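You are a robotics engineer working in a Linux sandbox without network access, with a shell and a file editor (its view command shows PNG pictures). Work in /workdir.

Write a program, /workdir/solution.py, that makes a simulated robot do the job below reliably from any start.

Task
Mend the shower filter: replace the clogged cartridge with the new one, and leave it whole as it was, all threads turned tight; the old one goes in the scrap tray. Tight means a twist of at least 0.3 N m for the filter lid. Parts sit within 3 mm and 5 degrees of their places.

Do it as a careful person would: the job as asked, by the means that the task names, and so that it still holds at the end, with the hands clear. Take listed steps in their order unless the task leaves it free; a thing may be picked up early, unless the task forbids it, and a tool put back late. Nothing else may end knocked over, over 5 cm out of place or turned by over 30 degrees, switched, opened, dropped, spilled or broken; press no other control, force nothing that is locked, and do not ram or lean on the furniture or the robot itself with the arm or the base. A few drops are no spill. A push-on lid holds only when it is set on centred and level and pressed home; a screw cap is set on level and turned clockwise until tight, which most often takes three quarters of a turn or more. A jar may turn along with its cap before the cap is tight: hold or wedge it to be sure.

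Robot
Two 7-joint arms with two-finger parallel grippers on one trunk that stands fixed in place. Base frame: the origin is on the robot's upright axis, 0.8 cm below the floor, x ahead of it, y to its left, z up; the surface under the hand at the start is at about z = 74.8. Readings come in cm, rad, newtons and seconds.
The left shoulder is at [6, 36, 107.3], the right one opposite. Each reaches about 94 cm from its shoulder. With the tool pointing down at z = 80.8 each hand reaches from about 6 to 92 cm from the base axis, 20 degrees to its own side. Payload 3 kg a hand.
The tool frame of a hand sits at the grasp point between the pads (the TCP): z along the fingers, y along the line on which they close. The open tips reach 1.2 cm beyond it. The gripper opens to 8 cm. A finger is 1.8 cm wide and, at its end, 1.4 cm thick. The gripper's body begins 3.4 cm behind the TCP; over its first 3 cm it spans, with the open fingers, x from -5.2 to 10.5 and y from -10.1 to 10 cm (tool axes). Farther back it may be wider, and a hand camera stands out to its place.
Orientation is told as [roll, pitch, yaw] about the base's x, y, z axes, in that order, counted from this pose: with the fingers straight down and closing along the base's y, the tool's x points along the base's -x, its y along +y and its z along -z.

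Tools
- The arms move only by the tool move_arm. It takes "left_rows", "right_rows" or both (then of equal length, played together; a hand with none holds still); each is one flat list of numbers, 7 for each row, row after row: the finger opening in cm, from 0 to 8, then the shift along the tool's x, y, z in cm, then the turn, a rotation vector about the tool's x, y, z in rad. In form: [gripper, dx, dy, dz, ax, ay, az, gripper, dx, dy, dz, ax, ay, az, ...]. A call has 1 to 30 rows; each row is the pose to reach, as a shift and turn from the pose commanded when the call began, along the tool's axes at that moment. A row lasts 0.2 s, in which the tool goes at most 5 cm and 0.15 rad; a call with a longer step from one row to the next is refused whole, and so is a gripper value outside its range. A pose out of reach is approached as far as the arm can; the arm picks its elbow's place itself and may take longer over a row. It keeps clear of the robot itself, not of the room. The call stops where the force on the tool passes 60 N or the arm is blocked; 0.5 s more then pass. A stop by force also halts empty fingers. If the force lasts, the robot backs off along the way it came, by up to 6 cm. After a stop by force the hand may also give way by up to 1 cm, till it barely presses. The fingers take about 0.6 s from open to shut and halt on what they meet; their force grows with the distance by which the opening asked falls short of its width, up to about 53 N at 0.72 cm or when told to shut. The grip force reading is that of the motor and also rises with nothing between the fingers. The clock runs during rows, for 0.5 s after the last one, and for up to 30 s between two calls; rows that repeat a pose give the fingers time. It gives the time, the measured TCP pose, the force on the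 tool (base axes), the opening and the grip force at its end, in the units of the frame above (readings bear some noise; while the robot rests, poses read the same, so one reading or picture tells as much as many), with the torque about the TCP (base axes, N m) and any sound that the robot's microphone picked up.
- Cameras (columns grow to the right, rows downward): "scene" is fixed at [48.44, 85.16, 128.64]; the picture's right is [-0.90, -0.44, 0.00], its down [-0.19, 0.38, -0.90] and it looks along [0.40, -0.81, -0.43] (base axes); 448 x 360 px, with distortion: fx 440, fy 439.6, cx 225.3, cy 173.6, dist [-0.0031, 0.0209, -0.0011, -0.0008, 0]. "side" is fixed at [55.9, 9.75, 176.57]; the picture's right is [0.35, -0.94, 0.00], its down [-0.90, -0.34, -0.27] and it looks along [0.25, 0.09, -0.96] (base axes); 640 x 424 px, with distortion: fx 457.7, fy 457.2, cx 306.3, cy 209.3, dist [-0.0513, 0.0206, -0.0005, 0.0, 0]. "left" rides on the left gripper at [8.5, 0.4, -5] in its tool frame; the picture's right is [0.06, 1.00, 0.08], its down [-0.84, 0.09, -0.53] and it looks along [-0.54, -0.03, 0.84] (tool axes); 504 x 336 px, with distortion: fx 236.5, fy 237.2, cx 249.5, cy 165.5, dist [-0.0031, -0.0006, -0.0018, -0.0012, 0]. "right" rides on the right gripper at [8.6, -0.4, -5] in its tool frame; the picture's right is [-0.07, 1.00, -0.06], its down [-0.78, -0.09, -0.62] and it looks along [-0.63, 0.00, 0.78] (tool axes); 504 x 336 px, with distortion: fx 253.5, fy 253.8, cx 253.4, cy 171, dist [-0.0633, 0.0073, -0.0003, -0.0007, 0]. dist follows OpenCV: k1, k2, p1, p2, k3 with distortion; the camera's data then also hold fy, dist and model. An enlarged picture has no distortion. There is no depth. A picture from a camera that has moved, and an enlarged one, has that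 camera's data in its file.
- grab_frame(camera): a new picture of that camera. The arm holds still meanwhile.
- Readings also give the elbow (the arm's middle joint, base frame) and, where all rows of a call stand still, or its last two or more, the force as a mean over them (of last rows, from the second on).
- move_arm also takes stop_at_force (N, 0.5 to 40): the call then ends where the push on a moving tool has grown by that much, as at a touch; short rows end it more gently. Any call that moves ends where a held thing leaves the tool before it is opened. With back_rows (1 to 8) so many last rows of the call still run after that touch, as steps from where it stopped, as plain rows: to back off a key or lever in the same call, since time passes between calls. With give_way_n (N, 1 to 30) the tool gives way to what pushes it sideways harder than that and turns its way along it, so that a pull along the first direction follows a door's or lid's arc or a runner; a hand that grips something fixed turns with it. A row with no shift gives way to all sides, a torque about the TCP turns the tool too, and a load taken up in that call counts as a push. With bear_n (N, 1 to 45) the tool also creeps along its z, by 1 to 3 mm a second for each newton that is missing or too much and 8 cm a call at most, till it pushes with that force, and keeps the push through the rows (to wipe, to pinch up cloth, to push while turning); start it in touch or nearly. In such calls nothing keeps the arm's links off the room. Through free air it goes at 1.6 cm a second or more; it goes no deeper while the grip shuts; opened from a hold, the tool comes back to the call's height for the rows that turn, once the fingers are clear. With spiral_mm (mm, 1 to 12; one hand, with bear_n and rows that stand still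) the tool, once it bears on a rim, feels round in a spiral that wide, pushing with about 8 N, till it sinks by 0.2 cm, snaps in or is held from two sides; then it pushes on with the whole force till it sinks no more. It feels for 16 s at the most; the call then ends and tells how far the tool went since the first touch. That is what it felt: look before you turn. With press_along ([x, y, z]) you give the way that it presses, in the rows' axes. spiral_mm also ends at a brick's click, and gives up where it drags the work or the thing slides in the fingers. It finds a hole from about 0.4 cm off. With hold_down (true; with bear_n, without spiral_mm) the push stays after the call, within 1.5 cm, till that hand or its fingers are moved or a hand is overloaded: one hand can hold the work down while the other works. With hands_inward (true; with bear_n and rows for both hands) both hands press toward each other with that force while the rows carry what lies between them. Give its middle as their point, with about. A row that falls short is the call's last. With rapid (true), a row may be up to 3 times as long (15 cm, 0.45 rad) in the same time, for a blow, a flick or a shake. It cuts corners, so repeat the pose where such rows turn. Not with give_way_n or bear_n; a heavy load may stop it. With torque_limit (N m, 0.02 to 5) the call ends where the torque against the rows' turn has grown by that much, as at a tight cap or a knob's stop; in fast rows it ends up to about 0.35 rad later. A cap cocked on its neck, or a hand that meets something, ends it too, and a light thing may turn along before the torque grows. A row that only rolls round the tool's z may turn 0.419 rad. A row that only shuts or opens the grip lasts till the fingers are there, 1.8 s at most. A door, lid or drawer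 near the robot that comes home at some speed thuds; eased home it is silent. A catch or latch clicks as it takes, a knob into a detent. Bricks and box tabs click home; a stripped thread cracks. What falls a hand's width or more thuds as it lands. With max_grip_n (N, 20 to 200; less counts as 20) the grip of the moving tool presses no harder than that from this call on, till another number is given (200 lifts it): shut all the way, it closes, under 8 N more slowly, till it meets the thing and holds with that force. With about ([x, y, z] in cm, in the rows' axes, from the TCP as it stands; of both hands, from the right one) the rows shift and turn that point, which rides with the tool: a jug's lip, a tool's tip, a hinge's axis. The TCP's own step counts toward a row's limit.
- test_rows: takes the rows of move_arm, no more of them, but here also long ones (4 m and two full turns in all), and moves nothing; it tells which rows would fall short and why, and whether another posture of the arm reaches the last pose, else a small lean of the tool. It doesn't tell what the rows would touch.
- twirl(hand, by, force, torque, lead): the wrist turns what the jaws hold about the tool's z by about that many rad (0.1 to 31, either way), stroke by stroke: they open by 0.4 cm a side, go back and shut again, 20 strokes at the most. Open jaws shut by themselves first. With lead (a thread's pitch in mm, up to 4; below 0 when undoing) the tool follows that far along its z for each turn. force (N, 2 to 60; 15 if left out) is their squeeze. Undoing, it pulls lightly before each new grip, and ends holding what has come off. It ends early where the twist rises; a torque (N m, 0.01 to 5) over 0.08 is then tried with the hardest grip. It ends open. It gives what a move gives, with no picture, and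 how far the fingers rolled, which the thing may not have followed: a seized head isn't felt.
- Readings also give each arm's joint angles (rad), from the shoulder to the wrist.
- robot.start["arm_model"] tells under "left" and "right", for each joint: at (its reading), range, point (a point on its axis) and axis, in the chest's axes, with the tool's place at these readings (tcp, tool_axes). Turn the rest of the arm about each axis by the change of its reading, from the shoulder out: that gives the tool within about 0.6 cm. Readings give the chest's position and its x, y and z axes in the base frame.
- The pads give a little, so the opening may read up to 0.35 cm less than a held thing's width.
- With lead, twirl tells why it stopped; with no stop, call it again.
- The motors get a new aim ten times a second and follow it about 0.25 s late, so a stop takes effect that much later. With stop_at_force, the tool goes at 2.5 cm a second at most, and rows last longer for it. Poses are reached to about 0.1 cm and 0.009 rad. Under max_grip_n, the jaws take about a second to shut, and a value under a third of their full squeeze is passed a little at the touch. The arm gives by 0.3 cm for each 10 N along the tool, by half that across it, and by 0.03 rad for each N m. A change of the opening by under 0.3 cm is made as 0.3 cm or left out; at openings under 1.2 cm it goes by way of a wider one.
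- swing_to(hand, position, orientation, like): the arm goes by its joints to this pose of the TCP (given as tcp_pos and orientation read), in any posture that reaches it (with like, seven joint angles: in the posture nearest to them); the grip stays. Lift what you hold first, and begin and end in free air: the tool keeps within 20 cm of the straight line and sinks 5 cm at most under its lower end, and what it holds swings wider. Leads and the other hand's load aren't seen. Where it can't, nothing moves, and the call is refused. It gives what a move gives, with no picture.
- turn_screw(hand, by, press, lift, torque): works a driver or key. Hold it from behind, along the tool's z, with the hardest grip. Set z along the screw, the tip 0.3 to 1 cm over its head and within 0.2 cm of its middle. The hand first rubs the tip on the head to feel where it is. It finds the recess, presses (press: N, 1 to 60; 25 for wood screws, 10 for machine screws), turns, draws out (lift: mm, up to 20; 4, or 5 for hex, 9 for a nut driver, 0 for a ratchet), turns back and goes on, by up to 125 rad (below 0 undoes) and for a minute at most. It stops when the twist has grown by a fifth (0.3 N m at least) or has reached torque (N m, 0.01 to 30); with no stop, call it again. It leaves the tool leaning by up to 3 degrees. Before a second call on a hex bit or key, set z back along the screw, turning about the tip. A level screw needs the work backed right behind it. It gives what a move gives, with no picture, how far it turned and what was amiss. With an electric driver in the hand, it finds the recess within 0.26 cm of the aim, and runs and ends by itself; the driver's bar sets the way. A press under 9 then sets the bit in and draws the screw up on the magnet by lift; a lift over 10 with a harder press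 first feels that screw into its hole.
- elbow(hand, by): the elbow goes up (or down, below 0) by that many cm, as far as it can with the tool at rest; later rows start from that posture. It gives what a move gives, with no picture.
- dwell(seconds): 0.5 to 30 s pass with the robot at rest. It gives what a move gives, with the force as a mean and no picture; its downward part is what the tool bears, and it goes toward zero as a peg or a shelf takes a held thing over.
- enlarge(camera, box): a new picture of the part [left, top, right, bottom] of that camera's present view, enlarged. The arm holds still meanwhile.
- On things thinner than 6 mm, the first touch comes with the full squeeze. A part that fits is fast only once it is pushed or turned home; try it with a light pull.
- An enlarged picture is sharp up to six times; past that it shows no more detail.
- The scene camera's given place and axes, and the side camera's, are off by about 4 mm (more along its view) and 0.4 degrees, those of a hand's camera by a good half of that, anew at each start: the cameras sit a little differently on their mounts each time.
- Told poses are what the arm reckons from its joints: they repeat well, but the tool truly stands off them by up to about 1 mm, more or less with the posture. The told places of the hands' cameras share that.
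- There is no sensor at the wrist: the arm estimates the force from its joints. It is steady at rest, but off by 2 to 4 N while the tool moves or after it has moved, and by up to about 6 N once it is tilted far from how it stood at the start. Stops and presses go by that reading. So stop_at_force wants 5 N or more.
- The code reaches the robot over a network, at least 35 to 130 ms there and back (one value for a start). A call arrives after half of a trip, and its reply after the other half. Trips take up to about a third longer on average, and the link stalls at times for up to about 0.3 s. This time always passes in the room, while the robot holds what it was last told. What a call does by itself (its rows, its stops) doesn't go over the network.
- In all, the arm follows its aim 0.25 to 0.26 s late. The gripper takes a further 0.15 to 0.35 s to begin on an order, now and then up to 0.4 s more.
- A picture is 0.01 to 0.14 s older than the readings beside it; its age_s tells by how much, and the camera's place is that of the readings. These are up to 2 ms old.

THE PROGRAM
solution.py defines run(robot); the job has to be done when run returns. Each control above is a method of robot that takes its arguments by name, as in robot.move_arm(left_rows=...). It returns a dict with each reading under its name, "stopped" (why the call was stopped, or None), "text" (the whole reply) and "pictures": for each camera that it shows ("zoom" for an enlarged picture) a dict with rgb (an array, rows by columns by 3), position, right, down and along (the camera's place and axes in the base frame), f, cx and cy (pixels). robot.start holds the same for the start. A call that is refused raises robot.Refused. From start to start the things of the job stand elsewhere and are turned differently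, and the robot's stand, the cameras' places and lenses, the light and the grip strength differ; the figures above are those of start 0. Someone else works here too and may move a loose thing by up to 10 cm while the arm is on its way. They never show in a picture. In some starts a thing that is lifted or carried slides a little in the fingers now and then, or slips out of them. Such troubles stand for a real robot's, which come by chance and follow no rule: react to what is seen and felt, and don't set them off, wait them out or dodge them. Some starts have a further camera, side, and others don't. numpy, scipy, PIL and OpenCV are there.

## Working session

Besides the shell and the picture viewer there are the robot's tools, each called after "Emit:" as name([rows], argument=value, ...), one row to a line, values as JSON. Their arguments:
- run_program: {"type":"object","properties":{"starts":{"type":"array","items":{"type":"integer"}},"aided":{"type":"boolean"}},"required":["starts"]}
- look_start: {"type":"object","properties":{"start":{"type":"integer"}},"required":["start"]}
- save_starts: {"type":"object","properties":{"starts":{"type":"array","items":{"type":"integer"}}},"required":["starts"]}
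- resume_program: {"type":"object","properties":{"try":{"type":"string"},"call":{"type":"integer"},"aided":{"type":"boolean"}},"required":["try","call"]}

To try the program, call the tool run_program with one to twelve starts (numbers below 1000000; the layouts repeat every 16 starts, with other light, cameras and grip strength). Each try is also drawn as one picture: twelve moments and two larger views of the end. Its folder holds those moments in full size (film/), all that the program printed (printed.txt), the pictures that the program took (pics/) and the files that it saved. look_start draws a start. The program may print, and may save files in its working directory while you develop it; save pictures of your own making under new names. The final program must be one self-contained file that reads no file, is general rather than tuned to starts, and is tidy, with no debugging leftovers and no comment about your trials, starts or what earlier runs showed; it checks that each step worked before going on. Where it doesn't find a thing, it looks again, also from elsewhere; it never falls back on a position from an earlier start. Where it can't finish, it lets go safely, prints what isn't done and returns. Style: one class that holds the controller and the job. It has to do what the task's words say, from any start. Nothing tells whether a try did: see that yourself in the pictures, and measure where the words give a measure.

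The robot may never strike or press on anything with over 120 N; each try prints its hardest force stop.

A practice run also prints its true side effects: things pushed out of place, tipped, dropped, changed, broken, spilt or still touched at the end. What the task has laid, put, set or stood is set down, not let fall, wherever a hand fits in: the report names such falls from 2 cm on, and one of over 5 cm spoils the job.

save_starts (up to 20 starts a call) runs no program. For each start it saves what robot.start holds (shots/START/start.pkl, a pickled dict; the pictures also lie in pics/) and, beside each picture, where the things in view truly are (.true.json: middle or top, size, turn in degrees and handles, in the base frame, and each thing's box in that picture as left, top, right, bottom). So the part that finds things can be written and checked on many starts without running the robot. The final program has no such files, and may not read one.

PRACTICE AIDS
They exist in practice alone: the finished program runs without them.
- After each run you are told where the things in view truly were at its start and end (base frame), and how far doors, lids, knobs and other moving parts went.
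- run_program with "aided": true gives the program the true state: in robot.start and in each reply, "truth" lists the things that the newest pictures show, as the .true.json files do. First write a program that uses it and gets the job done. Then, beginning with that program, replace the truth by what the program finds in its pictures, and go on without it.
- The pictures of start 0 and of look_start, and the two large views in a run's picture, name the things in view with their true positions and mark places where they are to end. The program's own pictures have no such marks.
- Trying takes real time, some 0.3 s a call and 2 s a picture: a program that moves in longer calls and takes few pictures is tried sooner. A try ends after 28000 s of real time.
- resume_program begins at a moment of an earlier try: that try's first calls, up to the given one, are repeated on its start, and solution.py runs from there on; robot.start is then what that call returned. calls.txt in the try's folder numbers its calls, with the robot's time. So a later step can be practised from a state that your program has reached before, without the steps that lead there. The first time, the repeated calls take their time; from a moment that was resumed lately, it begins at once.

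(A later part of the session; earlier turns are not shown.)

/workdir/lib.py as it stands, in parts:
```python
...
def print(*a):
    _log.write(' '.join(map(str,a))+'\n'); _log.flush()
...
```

View /workdir/v/a.png

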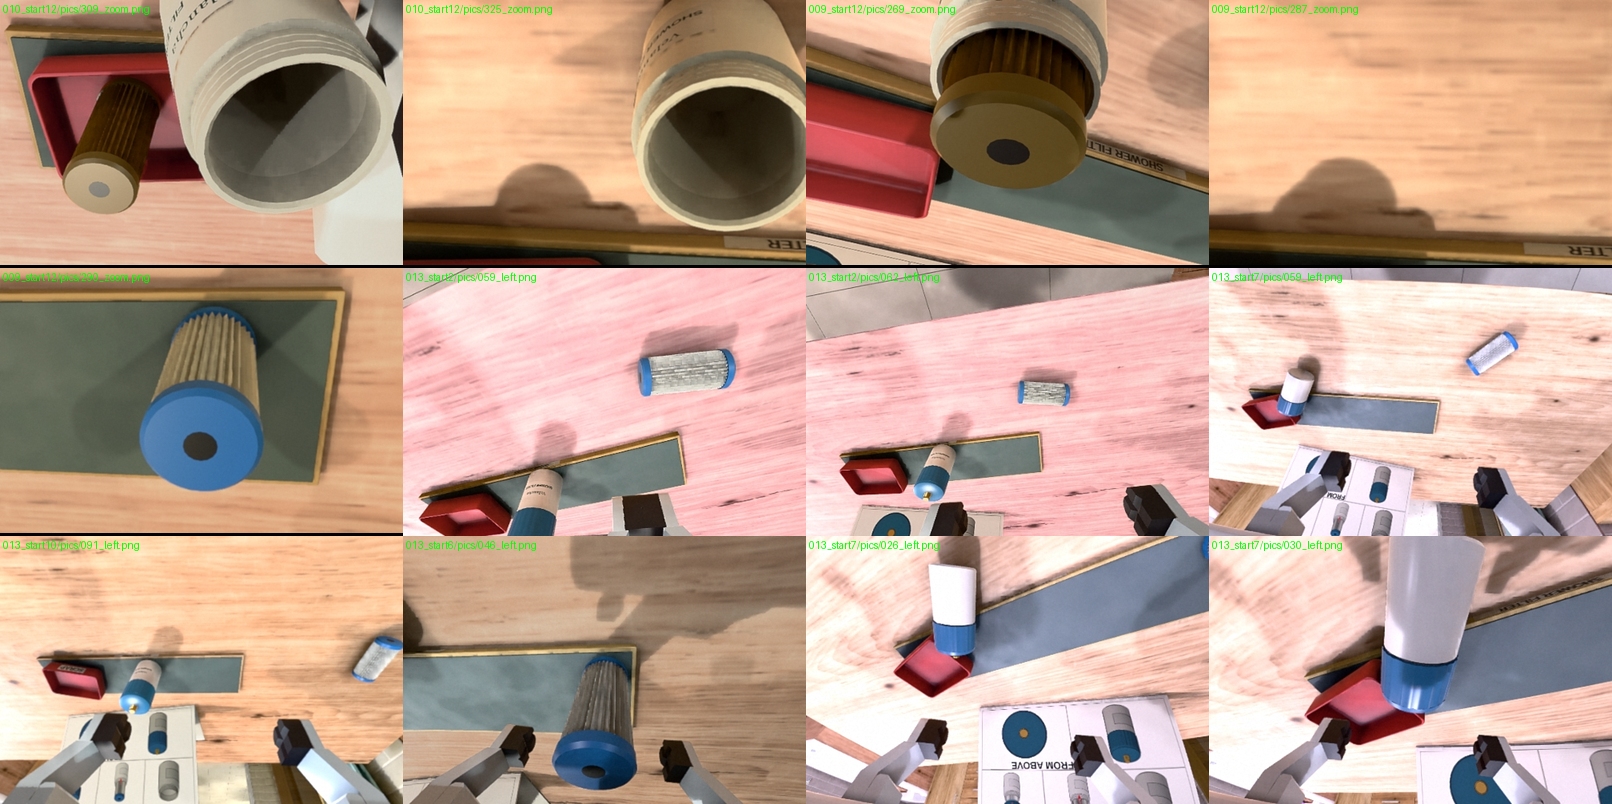

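```bash
cd /workdir; cat > vis.py <<'EOF'
import numpy as np, cv2, json
UP=np.array([0.,0.,1.])
BLUE,BROWN,PLAIN=0,1,2
def cartridge(cap,pleats,z=0.0,hidden=0.0):
    walls=[(2.25,z+8.9,z+9.45,cap),(2.1,z+max(0.7,hidden),z+8.9,pleats)]
    rings=[(2.25,z+8.9,0),(2.2,z+9.55,1),(0.58,z+9.6,1)]
    if not hidden:
        walls.append((2.25,z+0.1,z+0.7,cap)); rings+=[(2.25,z+0.7,0),(2.2,z+0.05,-1)]
    return walls,rings,[(1.4,z+9.6,cap)]
def lid(z=0.0):
    return [(3.03,z,z+4.2,BLUE),(0.48,z+4.9,z+5.8,PLAIN)],[(3.03,z,-1 if z==0 else 0),(3.0,z+4.25,1),(0.48,z+5.8,1)],[(1.9,z+4.45,BLUE)]
BODY=[(2.9,0.2,6.9,PLAIN)],[(2.8,0.05,-1)],[]
NECK=[(2.6,7.0,8.1,PLAIN)],[(2.9,6.9,0),(2.58,8.1,0),(2.36,8.1,0)],[]
MOUTH=[(2.6,7.0,8.1,PLAIN)],[(2.9,6.9,0),(2.58,8.1,1),(2.36,8.1,1)],[]
PARTS={'lid':[lid()],'filter':[BODY,lid(7.0)],'new':[cartridge(BLUE,PLAIN)],'old':[cartridge(PLAIN,BROWN)],
 'housing':[BODY,MOUTH],'clogged':[BODY,NECK,cartridge(PLAIN,BROWN,0.85,7.3)],'loaded':[BODY,NECK,cartridge(BLUE,PLAIN,0.85,7.3)]}
HEIGHT={'lid':5.8,'filter':12.8,'new':9.6,'old':9.6,'housing':8.1,'clogged':10.45,'loaded':10.45}
def samples(name):
    edge,tint=[],[]
    for walls,rings,tops in PARTS[name]:
        for r,z0,z1,colour in walls:
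            for z in np.linspace(z0,z1,int(np.ceil((z1-z0)*1.5))+2)[1:-1]:
                edge+=[(r,z,a,0,1) for a in(-1,1)]
            for z in np.linspace(z0,z1,5)[1:-1]:
                tint+=[(r,z,a,0,colour) for a in(-0.55,0,0.55)]
        for r,z,face in rings:
            n=9 if r>1 else 3
            edge+=[(r,z,a,0,0) for a in np.linspace(-1,1,2*n+1)[1::2]]
            if face: edge+=[(r,z,a,face,0) for a in np.linspace(1,3,2*n+7)[1::2]]
        for r,z,colour in tops: tint+=[(r,z,a,1,colour) for a in np.linspace(-2,2,8,endpoint=False)]
    out=[np.array(x,np.float32) for x in(edge,tint)]
    for x in out: x[:,1]-=HEIGHT[name]/2
    return out
SAMPLES={k:samples(k) for k in PARTS}
def view(pic):
    rgb=np.asarray(pic['rgb'])[...,:3]; f=pic['f']
    K=np.array([[f,0,pic['cx']],[0,pic.get('fy',f),pic['cy']],[0,0,1]])
    rgb=cv2.undistort(rgb,K,np.array(pic.get('dist',[0]*5),float)).astype(np.float32)
    v={'rgb':rgb,'at':np.array(pic['position'],np.float32),'P':(K@np.array([pic['right'],pic['down'],pic['along']])).astype(np.float32),'edges':[]}
    for blur in(2.2,0.8):
        g=cv2.GaussianBlur(np.log(rgb+25),(0,0),blur)
        gx=cv2.Sobel(g,-1,1,0)*blur/8; gy=cv2.Sobel(g,-1,0,1)*blur/8
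        power=(gx*gx+gy*gy).sum(2)+1e-9; k=1/(power+0.05*np.sqrt(power))
        v['edges'].append(np.dstack([(gx*gx-gy*gy).sum(2)*k,2*(gx*gy).sum(2)*k]).astype(np.float32))
    s=cv2.GaussianBlur(rgb,(0,0),1.0); cool=(s[...,2]-s[...,0])/(s[...,2]+s[...,0]+10); light=s.mean(2)
    blue=np.clip((cool-0.2)/0.15,0,1)
    brown=np.clip((0.55-light/np.median(light))/0.15,0,1)*np.clip((-cool-0.1)/0.15,0,1)
    v['tints']=np.dstack([blue,brown,1-blue]).astype(np.float32)
    return v
def project(v,pts,c,u,s):
    r,z,a,face,kind=pts.T
    d=v['at']-c; h=(d*u).sum(1,keepdims=True); e1=d-h*u; rho=np.linalg.norm(e1,axis=1,keepdims=True)+1e-6; e1=e1/rho; e2=np.cross(u,e1)
    r=r*s; z=z*s; limb=np.arccos(np.minimum(r/rho,1)); a=(a+2)%4-2
    th=np.sign(a)*(np.minimum(abs(a),1)*limb+np.maximum(abs(a)-1,0)*(np.pi-limb)); co,si=np.cos(th),np.sin(th)
    C,U,A,B=[(x@v['P'].T).T[:,:,None] for x in(-d,u,e1,e2)]
    q=C+z*U+r*(co*A+si*B); w=np.maximum(q[2],0.5); x,y=q[0]/w,q[1]/w
    t=kind*U+(1-kind)*(co*B-si*A)
    return x,y,t[0]-x*t[2],t[1]-y*t[2],(face*(h-z)>=0)
def lookup(m,x,y): return cv2.remap(m,x.astype(np.float32),y.astype(np.float32),cv2.INTER_LINEAR)
def tint_score(v,name,c,u,s):
    pts=SAMPLES[name][1]; x,y,_,_,seen=project(v,pts,c,u,s); m=lookup(v['tints'],x,y); kinds=pts[:,4].astype(int)
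    val=m[:,np.arange(len(pts)),kinds]*seen
    return np.prod([val[:,kinds==k].sum(1)/seen[:,kinds==k].sum(1) for k in set(kinds)],axis=0)
def edge_score(v,name,c,u,s,fine):
    x,y,tx,ty,seen=project(v,SAMPLES[name][0],c,u,s); m=lookup(v['edges'][fine],x,y)
    return ((m[...,0]*(ty*ty-tx*tx)-2*m[...,1]*tx*ty)/(tx*tx+ty*ty+1e-9)*seen).sum(1)/seen.sum(1)
def unpack(p):
    p=np.atleast_2d(p).astype(np.float32); u=p[:,3:6]/np.linalg.norm(p[:,3:6],axis=1,keepdims=True); return p[:,:3],u,p[:,6:7]
def score(views,name,p,fine):
    a=unpack(p); return np.mean([edge_score(v,name,*a,fine)+0.3*tint_score(v,name,*a) for v in views],axis=0)
def refine(views,name,pose,spread,rng=np.random.default_rng(0)):
    pose=np.array(pose,float); basis=np.array(spread,float); mean=np.zeros(len(basis)); cov=np.eye(len(basis))
    for k in range(14):
        d=rng.multivariate_normal(mean,cov,120); d[0]=mean
        sc=score(views,name,pose+d@basis,int(k>=5))-0.002*(d*d).sum(1); top=d[np.argsort(-sc)[:14]]
        cov=0.2*cov+0.8*(top-mean).T@(top-mean)/len(top); mean=top.mean(0)
    p=pose+mean@basis; p[3:6]/=np.linalg.norm(p[3:6]); return p,float(score(views,name,p,1)[0])
def draw(v,name,p,k=2):
    im=cv2.resize(v['rgb'].astype(np.uint8),None,fx=k,fy=k,interpolation=cv2.INTER_CUBIC)
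    x,y,tx,ty,seen=project(v,SAMPLES[name][0],*unpack(p))
    for a,b,c,d,e in zip(x[0],y[0],tx[0],ty[0],seen[0]):
        n=3/np.hypot(c,d)
        if e and abs(a)<5000 and abs(b)<5000: cv2.line(im,(int((a+.5)*k-c*n),int((b+.5)*k-d*n)),(int((a+.5)*k+c*n),int((b+.5)*k+d*n)),(0,255,0),1)
    return im
def load(f):
    from PIL import Image
    p=json.load(open(f.replace('.png','.json'))); p['rgb']=np.array(Image.open(f).convert('RGB')); return p
EOF
cat > t1.py <<'EOF'
from vis import *
import time
I=np.eye(7); out=[]
for f,name,c in(('runs/016_start12/pics/020_zoom.png','filter',[65,0,74.8]),('runs/009_start12/pics/290_zoom.png','new',[77.1,31,76.1]),('runs/009_start12/pics/269_zoom.png','clogged',[67.1,0.1,74.8]),('runs/010_start12/pics/325_zoom.png','housing',[66.9,3.6,74.8]),('runs/012_start12/pics/361_left.png','lid',[61.6,22,74.8]),('runs/012_start12/pics/359_left.png','lid',[61.6,22,74.8])):
    v=view(load(f)); s=0.99; p0=np.array([c[0],c[1],c[2]+HEIGHT[name]*s/2,0,0,1,s]); t=time.time()
    p,sc=refine([v],name,p0,I[:3]*0.3); print(name,np.round(p-p0,2),round(sc,2),tint_score(v,name,*unpack(p)),round(time.time()-t,2))
    out.append(draw(v,name,p,2)[:660,200:840] if 'housing'!=name else draw(v,name,p,2)[:660,368:1008])
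cv2.imwrite('v/a.png',np.vstack([np.hstack(out[:3]),np.hstack(out[3:])])[...,::-1])
EOF
python3 t1.py
```

```text
filter [-0.28 -0.17 -0.27  0.    0.    0.    0.  ] 0.67 [0.52656191] 0.01
new [ 0.26  0.24 -0.23  0.    0.    0.    0.  ] 0.75 [0.69866672] 0.01
clogged [-0.35 -0.05 -0.07  0.    0.    0.    0.  ] 0.58 [0.74285714] 0.01
housing [ 0.14  0.14 -0.14  0.    0.    0.    0.  ] 0.75 [0.94444444] 0.01
lid [ 0.06  0.39 -0.06  0.    0.    0.    0.  ] 0.62 [0.3728744] 0.01
lid [ 0.09  0.44 -0.4   0.    0.    0.    0.  ] 0.8 [0.41981128] 0.01
```

View /workdir/v/a.png

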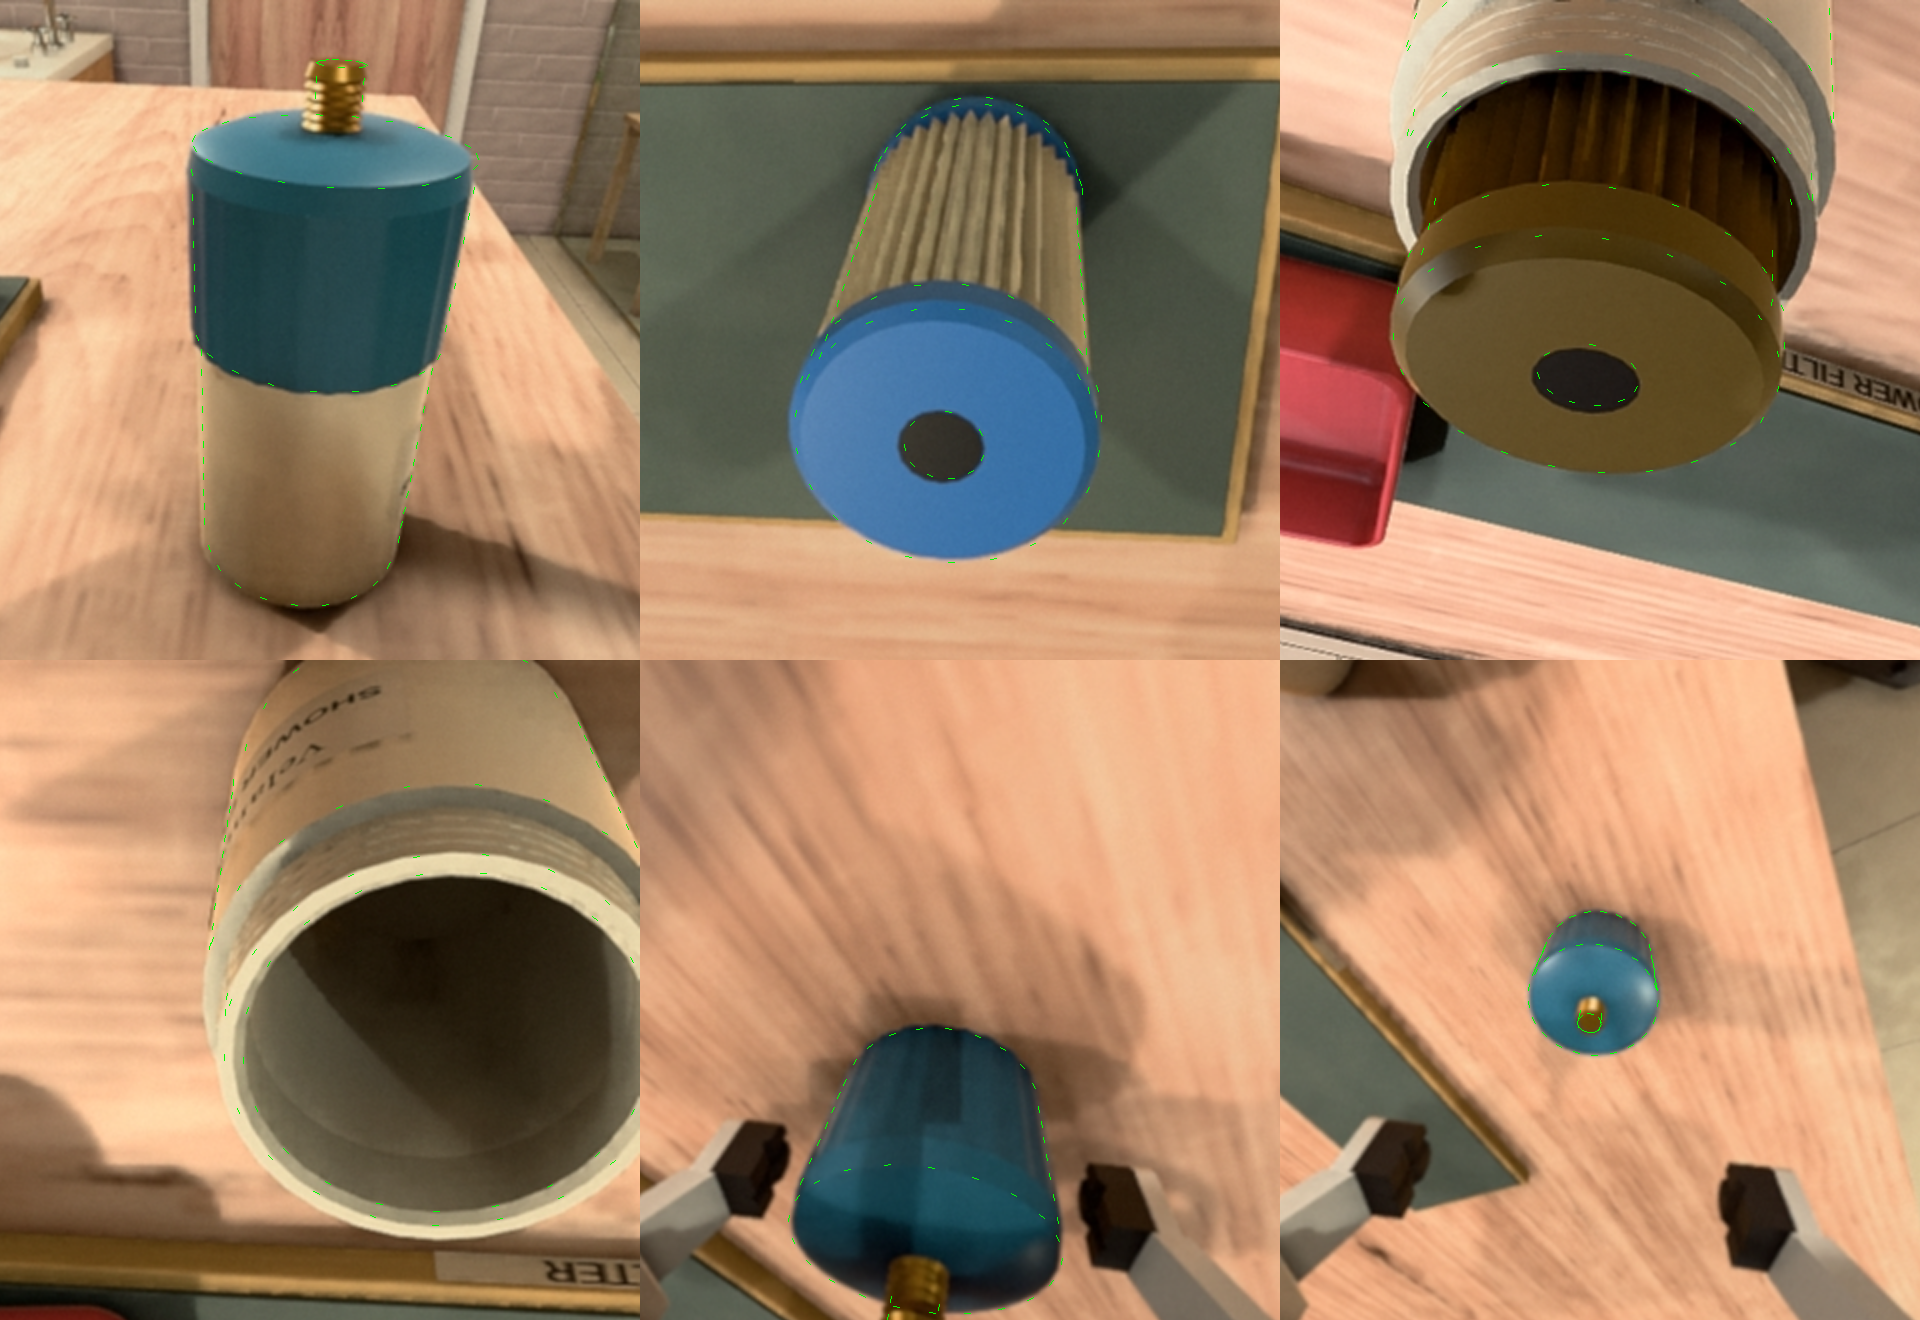

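```bash
cd /workdir; python3 - <<'EOF'
s=open('vis.py').read()
s=s.replace("walls=[(2.25,z+8.9,z+9.45,cap),(2.1,z+max(0.7,hidden),z+8.9,pleats)]","walls=[(2.25,z+8.85,z+9.4,cap),(2.17,z+max(0.75,hidden),z+8.85,pleats)]")
s=s.replace("rings=[(2.25,z+8.9,0),(2.2,z+9.55,1),(0.58,z+9.6,1)]","rings=[(2.25,z+8.85,0),(2.24,z+9.42,1),(0.6,z+9.6,1)]")
s=s.replace("walls.append((2.25,z+0.1,z+0.7,cap)); rings+=[(2.25,z+0.7,0),(2.2,z+0.05,-1)]","walls.append((2.25,z+0.2,z+0.75,cap)); rings+=[(2.25,z+0.75,0),(2.24,z+0.18,-1)]")
s=s.replace("(0.48,z+4.9,z+5.8,PLAIN)]","(0.52,z+4.9,z+5.8,None)]").replace("(3.0,z+4.25,1),(0.48,z+5.8,1)","(3.0,z+4.2,1),(0.5,z+5.8,1)")
s=s.replace("for a in(-0.55,0,0.55)]","for a in(-0.55,0,0.55) if colour is not None]")
s+='''
def search(v,name,box,level,s,lying=False,step=1.0,keep=6,ds=0.0):
    X,Y=np.meshgrid(np.arange(box[0],box[1],step),np.arange(box[2],box[3],step)); n=X.size
    R=3.0 if name not in('new','old') else 2.25
    axes=[(np.cos(a),np.sin(a),0) for a in np.arange(24)*np.pi/12] if lying else [UP]
    z=level+s*(R if lying else HEIGHT[name]/2)
    P=[np.column_stack([X.ravel(),Y.ravel(),np.full(n,z),np.tile(u,(n,1)),np.full(n,s)]) for u in axes]
    S=np.concatenate([score([v],name,p,0) for p in P]); P=np.vstack(P)
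    out=[]; I=np.eye(7)
    for k in range(keep):
        p=P[np.argmax(S)]
        S[(np.linalg.norm(P[:,:2]-p[:2],axis=1)<2.5)&(P[:,3:6]@p[3:6]>0.7)]=-9
        spread=[I[0]*.6,I[1]*.6,I[2]*.5]+([I[6]*ds] if ds else [])
        if lying: spread+=[I[5]*.08,(I[4]*p[3]-I[3]*p[4])*.15]
        out.append(refine([v],name,p,spread))
    return sorted(out,key=lambda o:-o[1])
'''
open('vis.py','w').write(s)
EOF
cat > t2.py <<'EOF'
from vis import *
import time,glob
for st in range(16):
    T={}
    for f in glob.glob(f'shots/{st}/pics/*.true.json'):
        for t in json.load(open(f))['things']:
            if 'centre' in t: T[t['name']]=t
    line=f'{st:2d}'
    for cam in('left','right'):
        v=view(load(f'shots/{st}/pics/000_{cam}.png'))
        for name,k in(('filter','filter lid'),('new','new cartridge')):
            t=time.time(); o=search(v,name,(45,96,-60,75),75.3,0.96,ds=0.04)
            good=[a for a in o if np.linalg.norm(a[0][:2]-T[k]['centre'][:2])<2.5]; bad=[a for a in o if np.linalg.norm(a[0][:2]-T[k]['centre'][:2])>=2.5]
            line+=f' | {cam[0]} {name[:3]} '+(f'{good[0][1]:.2f} e{np.linalg.norm(good[0][0][:2]-T[k]["centre"][:2]):.1f}' if good else '---------')+(f' bad {bad[0][1]:.2f}' if bad else '')
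    print(line,round(time.time()-t,2))
for f,name,T,s in(('013_start2/pics/062_left','new',74.9,.935),('013_start2/pics/059_left','new',74.9,.935),('013_start7/pics/059_left','new',73.6,.95),('013_start7/pics/059_left','filter',73.6,.95),('013_start10/pics/091_left','new',74.5,1),('013_start7/pics/026_left','filter',73.6,.95)):
    v=view(load(f'runs/{f}.png')); t=time.time()
    for ly in(0,1):
        o=search(v,name,(45,96,-60,75),T+.5,s,ly); print(f,name,ly,[(np.round(a[0][:6],1).tolist(),round(a[1],2)) for a in o[:2]],round(time.time()-t,2))
EOF
python3 t2.py
```

```text
 0 | l fil 0.75 e1.0 bad 0.54 | l new 0.78 e1.1 bad 0.46 | r fil 0.93 e1.2 bad 0.93 | r new --------- bad 0.66 0.09
 1 | l fil 0.80 e0.2 bad 0.56 | l new 0.79 e0.2 bad 0.55 | r fil 0.96 e0.6 bad 0.51 | r new --------- bad 0.70 0.09
 2 | l fil 0.70 e0.8 bad 0.48 | l new 0.81 e0.5 bad 0.44 | r fil 0.86 e0.2 bad 0.55 | r new 0.79 e0.1 bad 0.65 0.09
 3 | l fil 0.62 e0.4 bad 0.76 | l new 0.76 e0.2 bad 0.42 | r fil 0.96 e0.4 bad 0.40 | r new --------- bad 0.69 0.09
 4 | l fil 0.82 e0.7 bad 0.93 | l new 0.80 e0.6 bad 0.50 | r fil 0.86 e0.1 bad 0.86 | r new 0.58 e0.9 bad 0.58 0.09
 5 | l fil 0.44 e0.5 bad 0.55 | l new 0.72 e0.2 bad 0.44 | r fil 0.94 e1.5 bad 0.94 | r new 0.52 e1.1 bad 0.50 0.09
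 6 | l fil 0.40 e1.3 bad 0.59 | l new 0.76 e0.1 bad 0.30 | r fil 0.92 e1.0 bad 0.39 | r new --------- bad 0.46 0.08
 7 | l fil 0.66 e0.7 bad 0.53 | l new 0.71 e0.4 bad 0.59 | r fil 0.87 e0.2 bad 0.48 | r new --------- bad 0.63 0.09
 8 | l fil --------- bad 0.53 | l new 0.62 e0.8 bad 0.44 | r fil --------- bad 0.50 | r new 0.67 e2.5 bad 0.36 0.09
 9 | l fil 0.75 e0.3 bad 0.75 | l new 0.77 e0.8 bad 0.55 | r fil 0.65 e0.5 bad 0.65 | r new 0.67 e0.5 bad 0.52 0.09
10 | l fil 0.49 e1.6 bad 0.49 | l new --------- bad 0.42 | r fil 0.90 e0.9 bad 0.55 | r new 0.75 e1.5 bad 0.51 0.09
11 | l fil 0.65 e0.1 bad 0.71 | l new 0.66 e1.0 bad 0.49 | r fil 0.91 e0.6 bad 0.65 | r new 0.47 e0.7 bad 0.45 0.09
12 | l fil --------- bad 0.37 | l new 0.67 e1.8 bad 0.42 | r fil 0.82 e0.8 bad 0.59 | r new 0.84 e1.9 bad 0.84 0.09
13 | l fil 0.58 e0.8 bad 0.66 | l new 0.81 e0.7 bad 0.48 | r fil 0.93 e0.6 bad 0.50 | r new 0.90 e0.9 bad 0.51 0.09
14 | l fil 0.67 e0.6 bad 0.44 | l new 0.70 e0.6 bad 0.57 | r fil 0.93 e1.0 bad 0.50 | r new 0.82 e0.7 bad 0.70 0.09
15 | l fil 0.70 e0.3 bad 0.60 | l new 0.75 e0.4 bad 0.59 | r fil 0.82 e0.4 bad 0.56 | r new 0.83 e0.8 bad 0.67 0.09
013_start2/pics/062_left new 0 [([78.7, 7.1, 80.3, 0.0, 0.0, 1.0], 0.42), ([81.7, 5.5, 80.7, 0.0, 0.0, 1.0], 0.34)] 0.09
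013_start2/pics/062_left new 1 [([67.3, 28.8, 76.6, -0.2, -1.0, -0.1], 0.83), ([67.1, 28.6, 77.0, 0.2, 1.0, -0.0], 0.83)] 0.93
013_start2/pics/059_left new 0 [([78.0, 6.6, 81.2, 0.0, 0.0, 1.0], 0.4), ([79.9, 5.0, 79.7, 0.0, 0.0, 1.0], 0.39)] 0.1
013_start2/pics/059_left new 1 [([67.1, 28.7, 77.1, 0.2, 1.0, -0.0], 0.88), ([67.0, 28.7, 77.2, -0.2, -1.0, 0.0], 0.78)] 1.06
013_start7/pics/059_left new 0 [([73.6, -3.8, 78.9, 0.0, 0.0, 1.0], 0.3), ([76.1, -11.7, 78.9, 0.0, 0.0, 1.0], 0.27)] 0.09
013_start7/pics/059_left new 1 [([60.6, 39.8, 75.4, 0.7, -0.7, -0.0], 0.94), ([60.6, 39.8, 75.3, -0.8, 0.7, 0.0], 0.93)] 0.92
013_start7/pics/059_left filter 0 [([74.2, -6.7, 79.5, 0.0, 0.0, 1.0], 0.3), ([72.1, -4.1, 80.3, 0.0, 0.0, 1.0], 0.25)] 0.09
013_start7/pics/059_left filter 1 [([74.6, -4.9, 76.9, 0.9, -0.4, 0.2], 0.88), ([75.1, -5.3, 76.9, -0.8, 0.6, 0.1], 0.48)] 0.9
013_start10/pics/091_left new 0 [([79.7, 9.6, 78.2, 0.0, 0.0, 1.0], 0.46), ([77.9, 12.3, 80.0, 0.0, 0.0, 1.0], 0.46)] 0.09
013_start10/pics/091_left new 1 [([73.6, 62.1, 77.2, 1.0, -0.0, 0.0], 0.73), ([73.6, 62.1, 77.1, -1.0, 0.0, 0.0], 0.72)] 0.93
013_start7/pics/026_left filter 0 [([93.5, -0.2, 82.6, 0.0, 0.0, 1.0], 0.43), ([75.9, -6.0, 80.5, 0.0, 0.0, 1.0], 0.32)] 0.08
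013_start7/pics/026_left filter 1 [([74.5, -4.5, 77.2, 0.9, -0.4, 0.2], 0.92), ([74.4, -4.5, 76.9, 0.9, -0.4, 0.2], 0.91)] 0.91
```

```bash
cd /workdir; grep '##' runs/008_start12/log.txt runs/008_start12/printed.txt 2>/dev/null | head -11 | cut -c1-170; cat > t3.py <<'EOF'
from vis import *
import glob,pickle
tiles=[]
for st in range(16):
    T={}
    for f in glob.glob(f'shots/{st}/pics/*.true.json'):
        for t in json.load(open(f))['things']:
            T[t['name']+('_top' if 'top' in t else '')]=t
    d=pickle.load(open(f'shots/{st}/start.pkl','rb'))
    t=T['scrap tray_top']
    row=[]
    for cam in('left','right'):
        v=view(load(f'shots/{st}/pics/000_{cam}.png'))
        X,Y=np.meshgrid(np.arange(-14,14,.25)+t['top'][0],np.arange(-14,14,.25)+t['top'][1],indexing='ij')
        q=(np.dstack([X,Y,0*X+t['top'][2]+1.2])-v['at'])@v['P'].T
        im=lookup(v['rgb'],q[...,0]/q[...,2],q[...,1]/q[...,2])
        red=lambda s:(s[...,0]-s[...,1])/(s[...,0]+s[...,1]+10)
        r=red(im); row.append((im.mean(),im,r,np.median(red(v['rgb']))))
    _,im,r,m=max(row,key=lambda a:(a[1].sum(2)>0).mean())
    print(st,d['left_orientation'],d['right_orientation'],t['size'],'wood',round(m,2),'tray',np.percentile(r[44:68,40:72],[10,50,90]).round(2))
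    tiles.append(np.vstack([im,np.dstack([np.clip(r*400,0,255)]*3)]))
a=np.vstack([np.hstack(tiles[:8]),np.hstack(tiles[8:])]).astype(np.uint8)
b=[cv2.resize(load(f)['rgb'][y:y+56,x:x+112],None,fx=4,fy=4,interpolation=cv2.INTER_CUBIC) for f,x,y in(('runs/013_start2/pics/059_left.png',290,100),('runs/013_start7/pics/059_left.png',300,78))]
cv2.imwrite('v/a.png',cv2.resize(np.vstack([a,np.hstack(b)]),None,fx=1.5,fy=1.5)[...,::-1])
EOF
python3 t3.py
```

```text
runs/008_start12/log.txt:## opened 7 (array([-0.03, -0.51,  0.19]), -70.0, 1)
runs/008_start12/log.txt:## shut (array([-0.03, -0.01,  0.18]), -70.0, 1)
runs/008_start12/log.txt:## opened 8 (array([-0.03, -1.01,  0.19]), -70.0, 1)
runs/008_start12/log.txt:## turned (array([ 0.04, -0.97,  0.22]), -54.0, 1)
runs/008_start12/log.txt:## turned (array([-0.07, -1.04,  0.22]), -88.0, 1)
runs/008_start12/log.txt:## turned (array([ 0.03, -0.97,  0.21]), -71.0, 1)
runs/008_start12/log.txt:## down (array([ 0.01, -0.96,  0.09]), -71.0, 4)
runs/008_start12/log.txt:## up (array([-0.02, -1.04,  0.28]), -71.0, 2)
runs/008_start12/log.txt:## up (array([ 0.05, -0.97,  0.19]), -71.0, 2)
runs/008_start12/log.txt:## cycle 200 0 (5.97, 40.1) (array([ 0.03, -0.99,  0.24]), -68.0, 2)
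runs/008_start12/log.txt:## cycle 200 0 (5.97, 39.6) (array([ 0.34, -0.67,  0.33]), -60.0, 0)
0 [0.001, 0.0, 0.002] [0.0, 0.0, 0.0] [12.1, 8.2] wood 0.08 tray [0.41 0.45 0.53]
1 [0.0, 0.0, 0.0] [0.0, 0.0, 0.0] [12.0, 7.6] wood 0.2 tray [0.52 0.56 0.63]
2 [0.002, 0.0, -0.002] [0.0, 0.0, 0.0] [11.6, 8.1] wood 0.09 tray [0.39 0.45 0.59]
3 [0.003, 0.0, 0.002] [0.0, 0.002, -0.002] [12.4, 7.6] wood 0.12 tray [0.43 0.46 0.56]
4 [0.0, 0.0, 0.002] [0.0, -0.002, 0.002] [11.2, 8.1] wood 0.19 tray [0.55 0.57 0.59]
5 [0.0, 0.0, 0.0] [0.002, 0.0, 0.0] [12.2, 7.7] wood 0.14 tray [0.4  0.45 0.52]
6 [0.0, 0.0, 0.0] [0.0, 0.0, 0.0] [12.0, 7.7] wood 0.08 tray [0.02 0.31 0.4 ]
7 [0.0, 0.0, -0.002] [0.0, 0.0, 0.0] [11.5, 8.1] wood 0.02 tray [0.37 0.42 0.56]
8 [0.0, 0.0, 0.002] [0.0, 0.0, 0.001] [12.3, 7.4] wood 0.13 tray [0.44 0.46 0.52]
9 [0.0, 0.0, -0.002] [0.004, 0.0, 0.0] [12.4, 7.7] wood 0.05 tray [0.42 0.44 0.58]
10 [0.0, 0.002, 0.0] [0.0, 0.0, 0.001] [11.5, 7.6] wood 0.11 tray [0.36 0.43 0.45]
11 [0.0, -0.002, -0.002] [-0.002, 0.002, 0.002] [11.3, 8.1] wood 0.09 tray [0.03 0.33 0.38]
12 [0.0, 0.0, 0.0] [0.002, 0.0, -0.003] [11.9, 8.5] wood 0.13 tray [0.34 0.37 0.45]
13 [0.0, 0.0, 0.0] [-0.002, 0.0, 0.002] [12.9, 8.0] wood 0.09 tray [0.33 0.35 0.39]
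14 [0.0, 0.001, -0.002] [0.001, 0.0, -0.002] [11.5, 7.4] wood 0.12 tray [0.34 0.39 0.48]
15 [0.0, 0.0, -0.001] [0.0, -0.002, 0.0] [12.4, 7.8] wood 0.14 tray [0.4  0.43 0.47]
```

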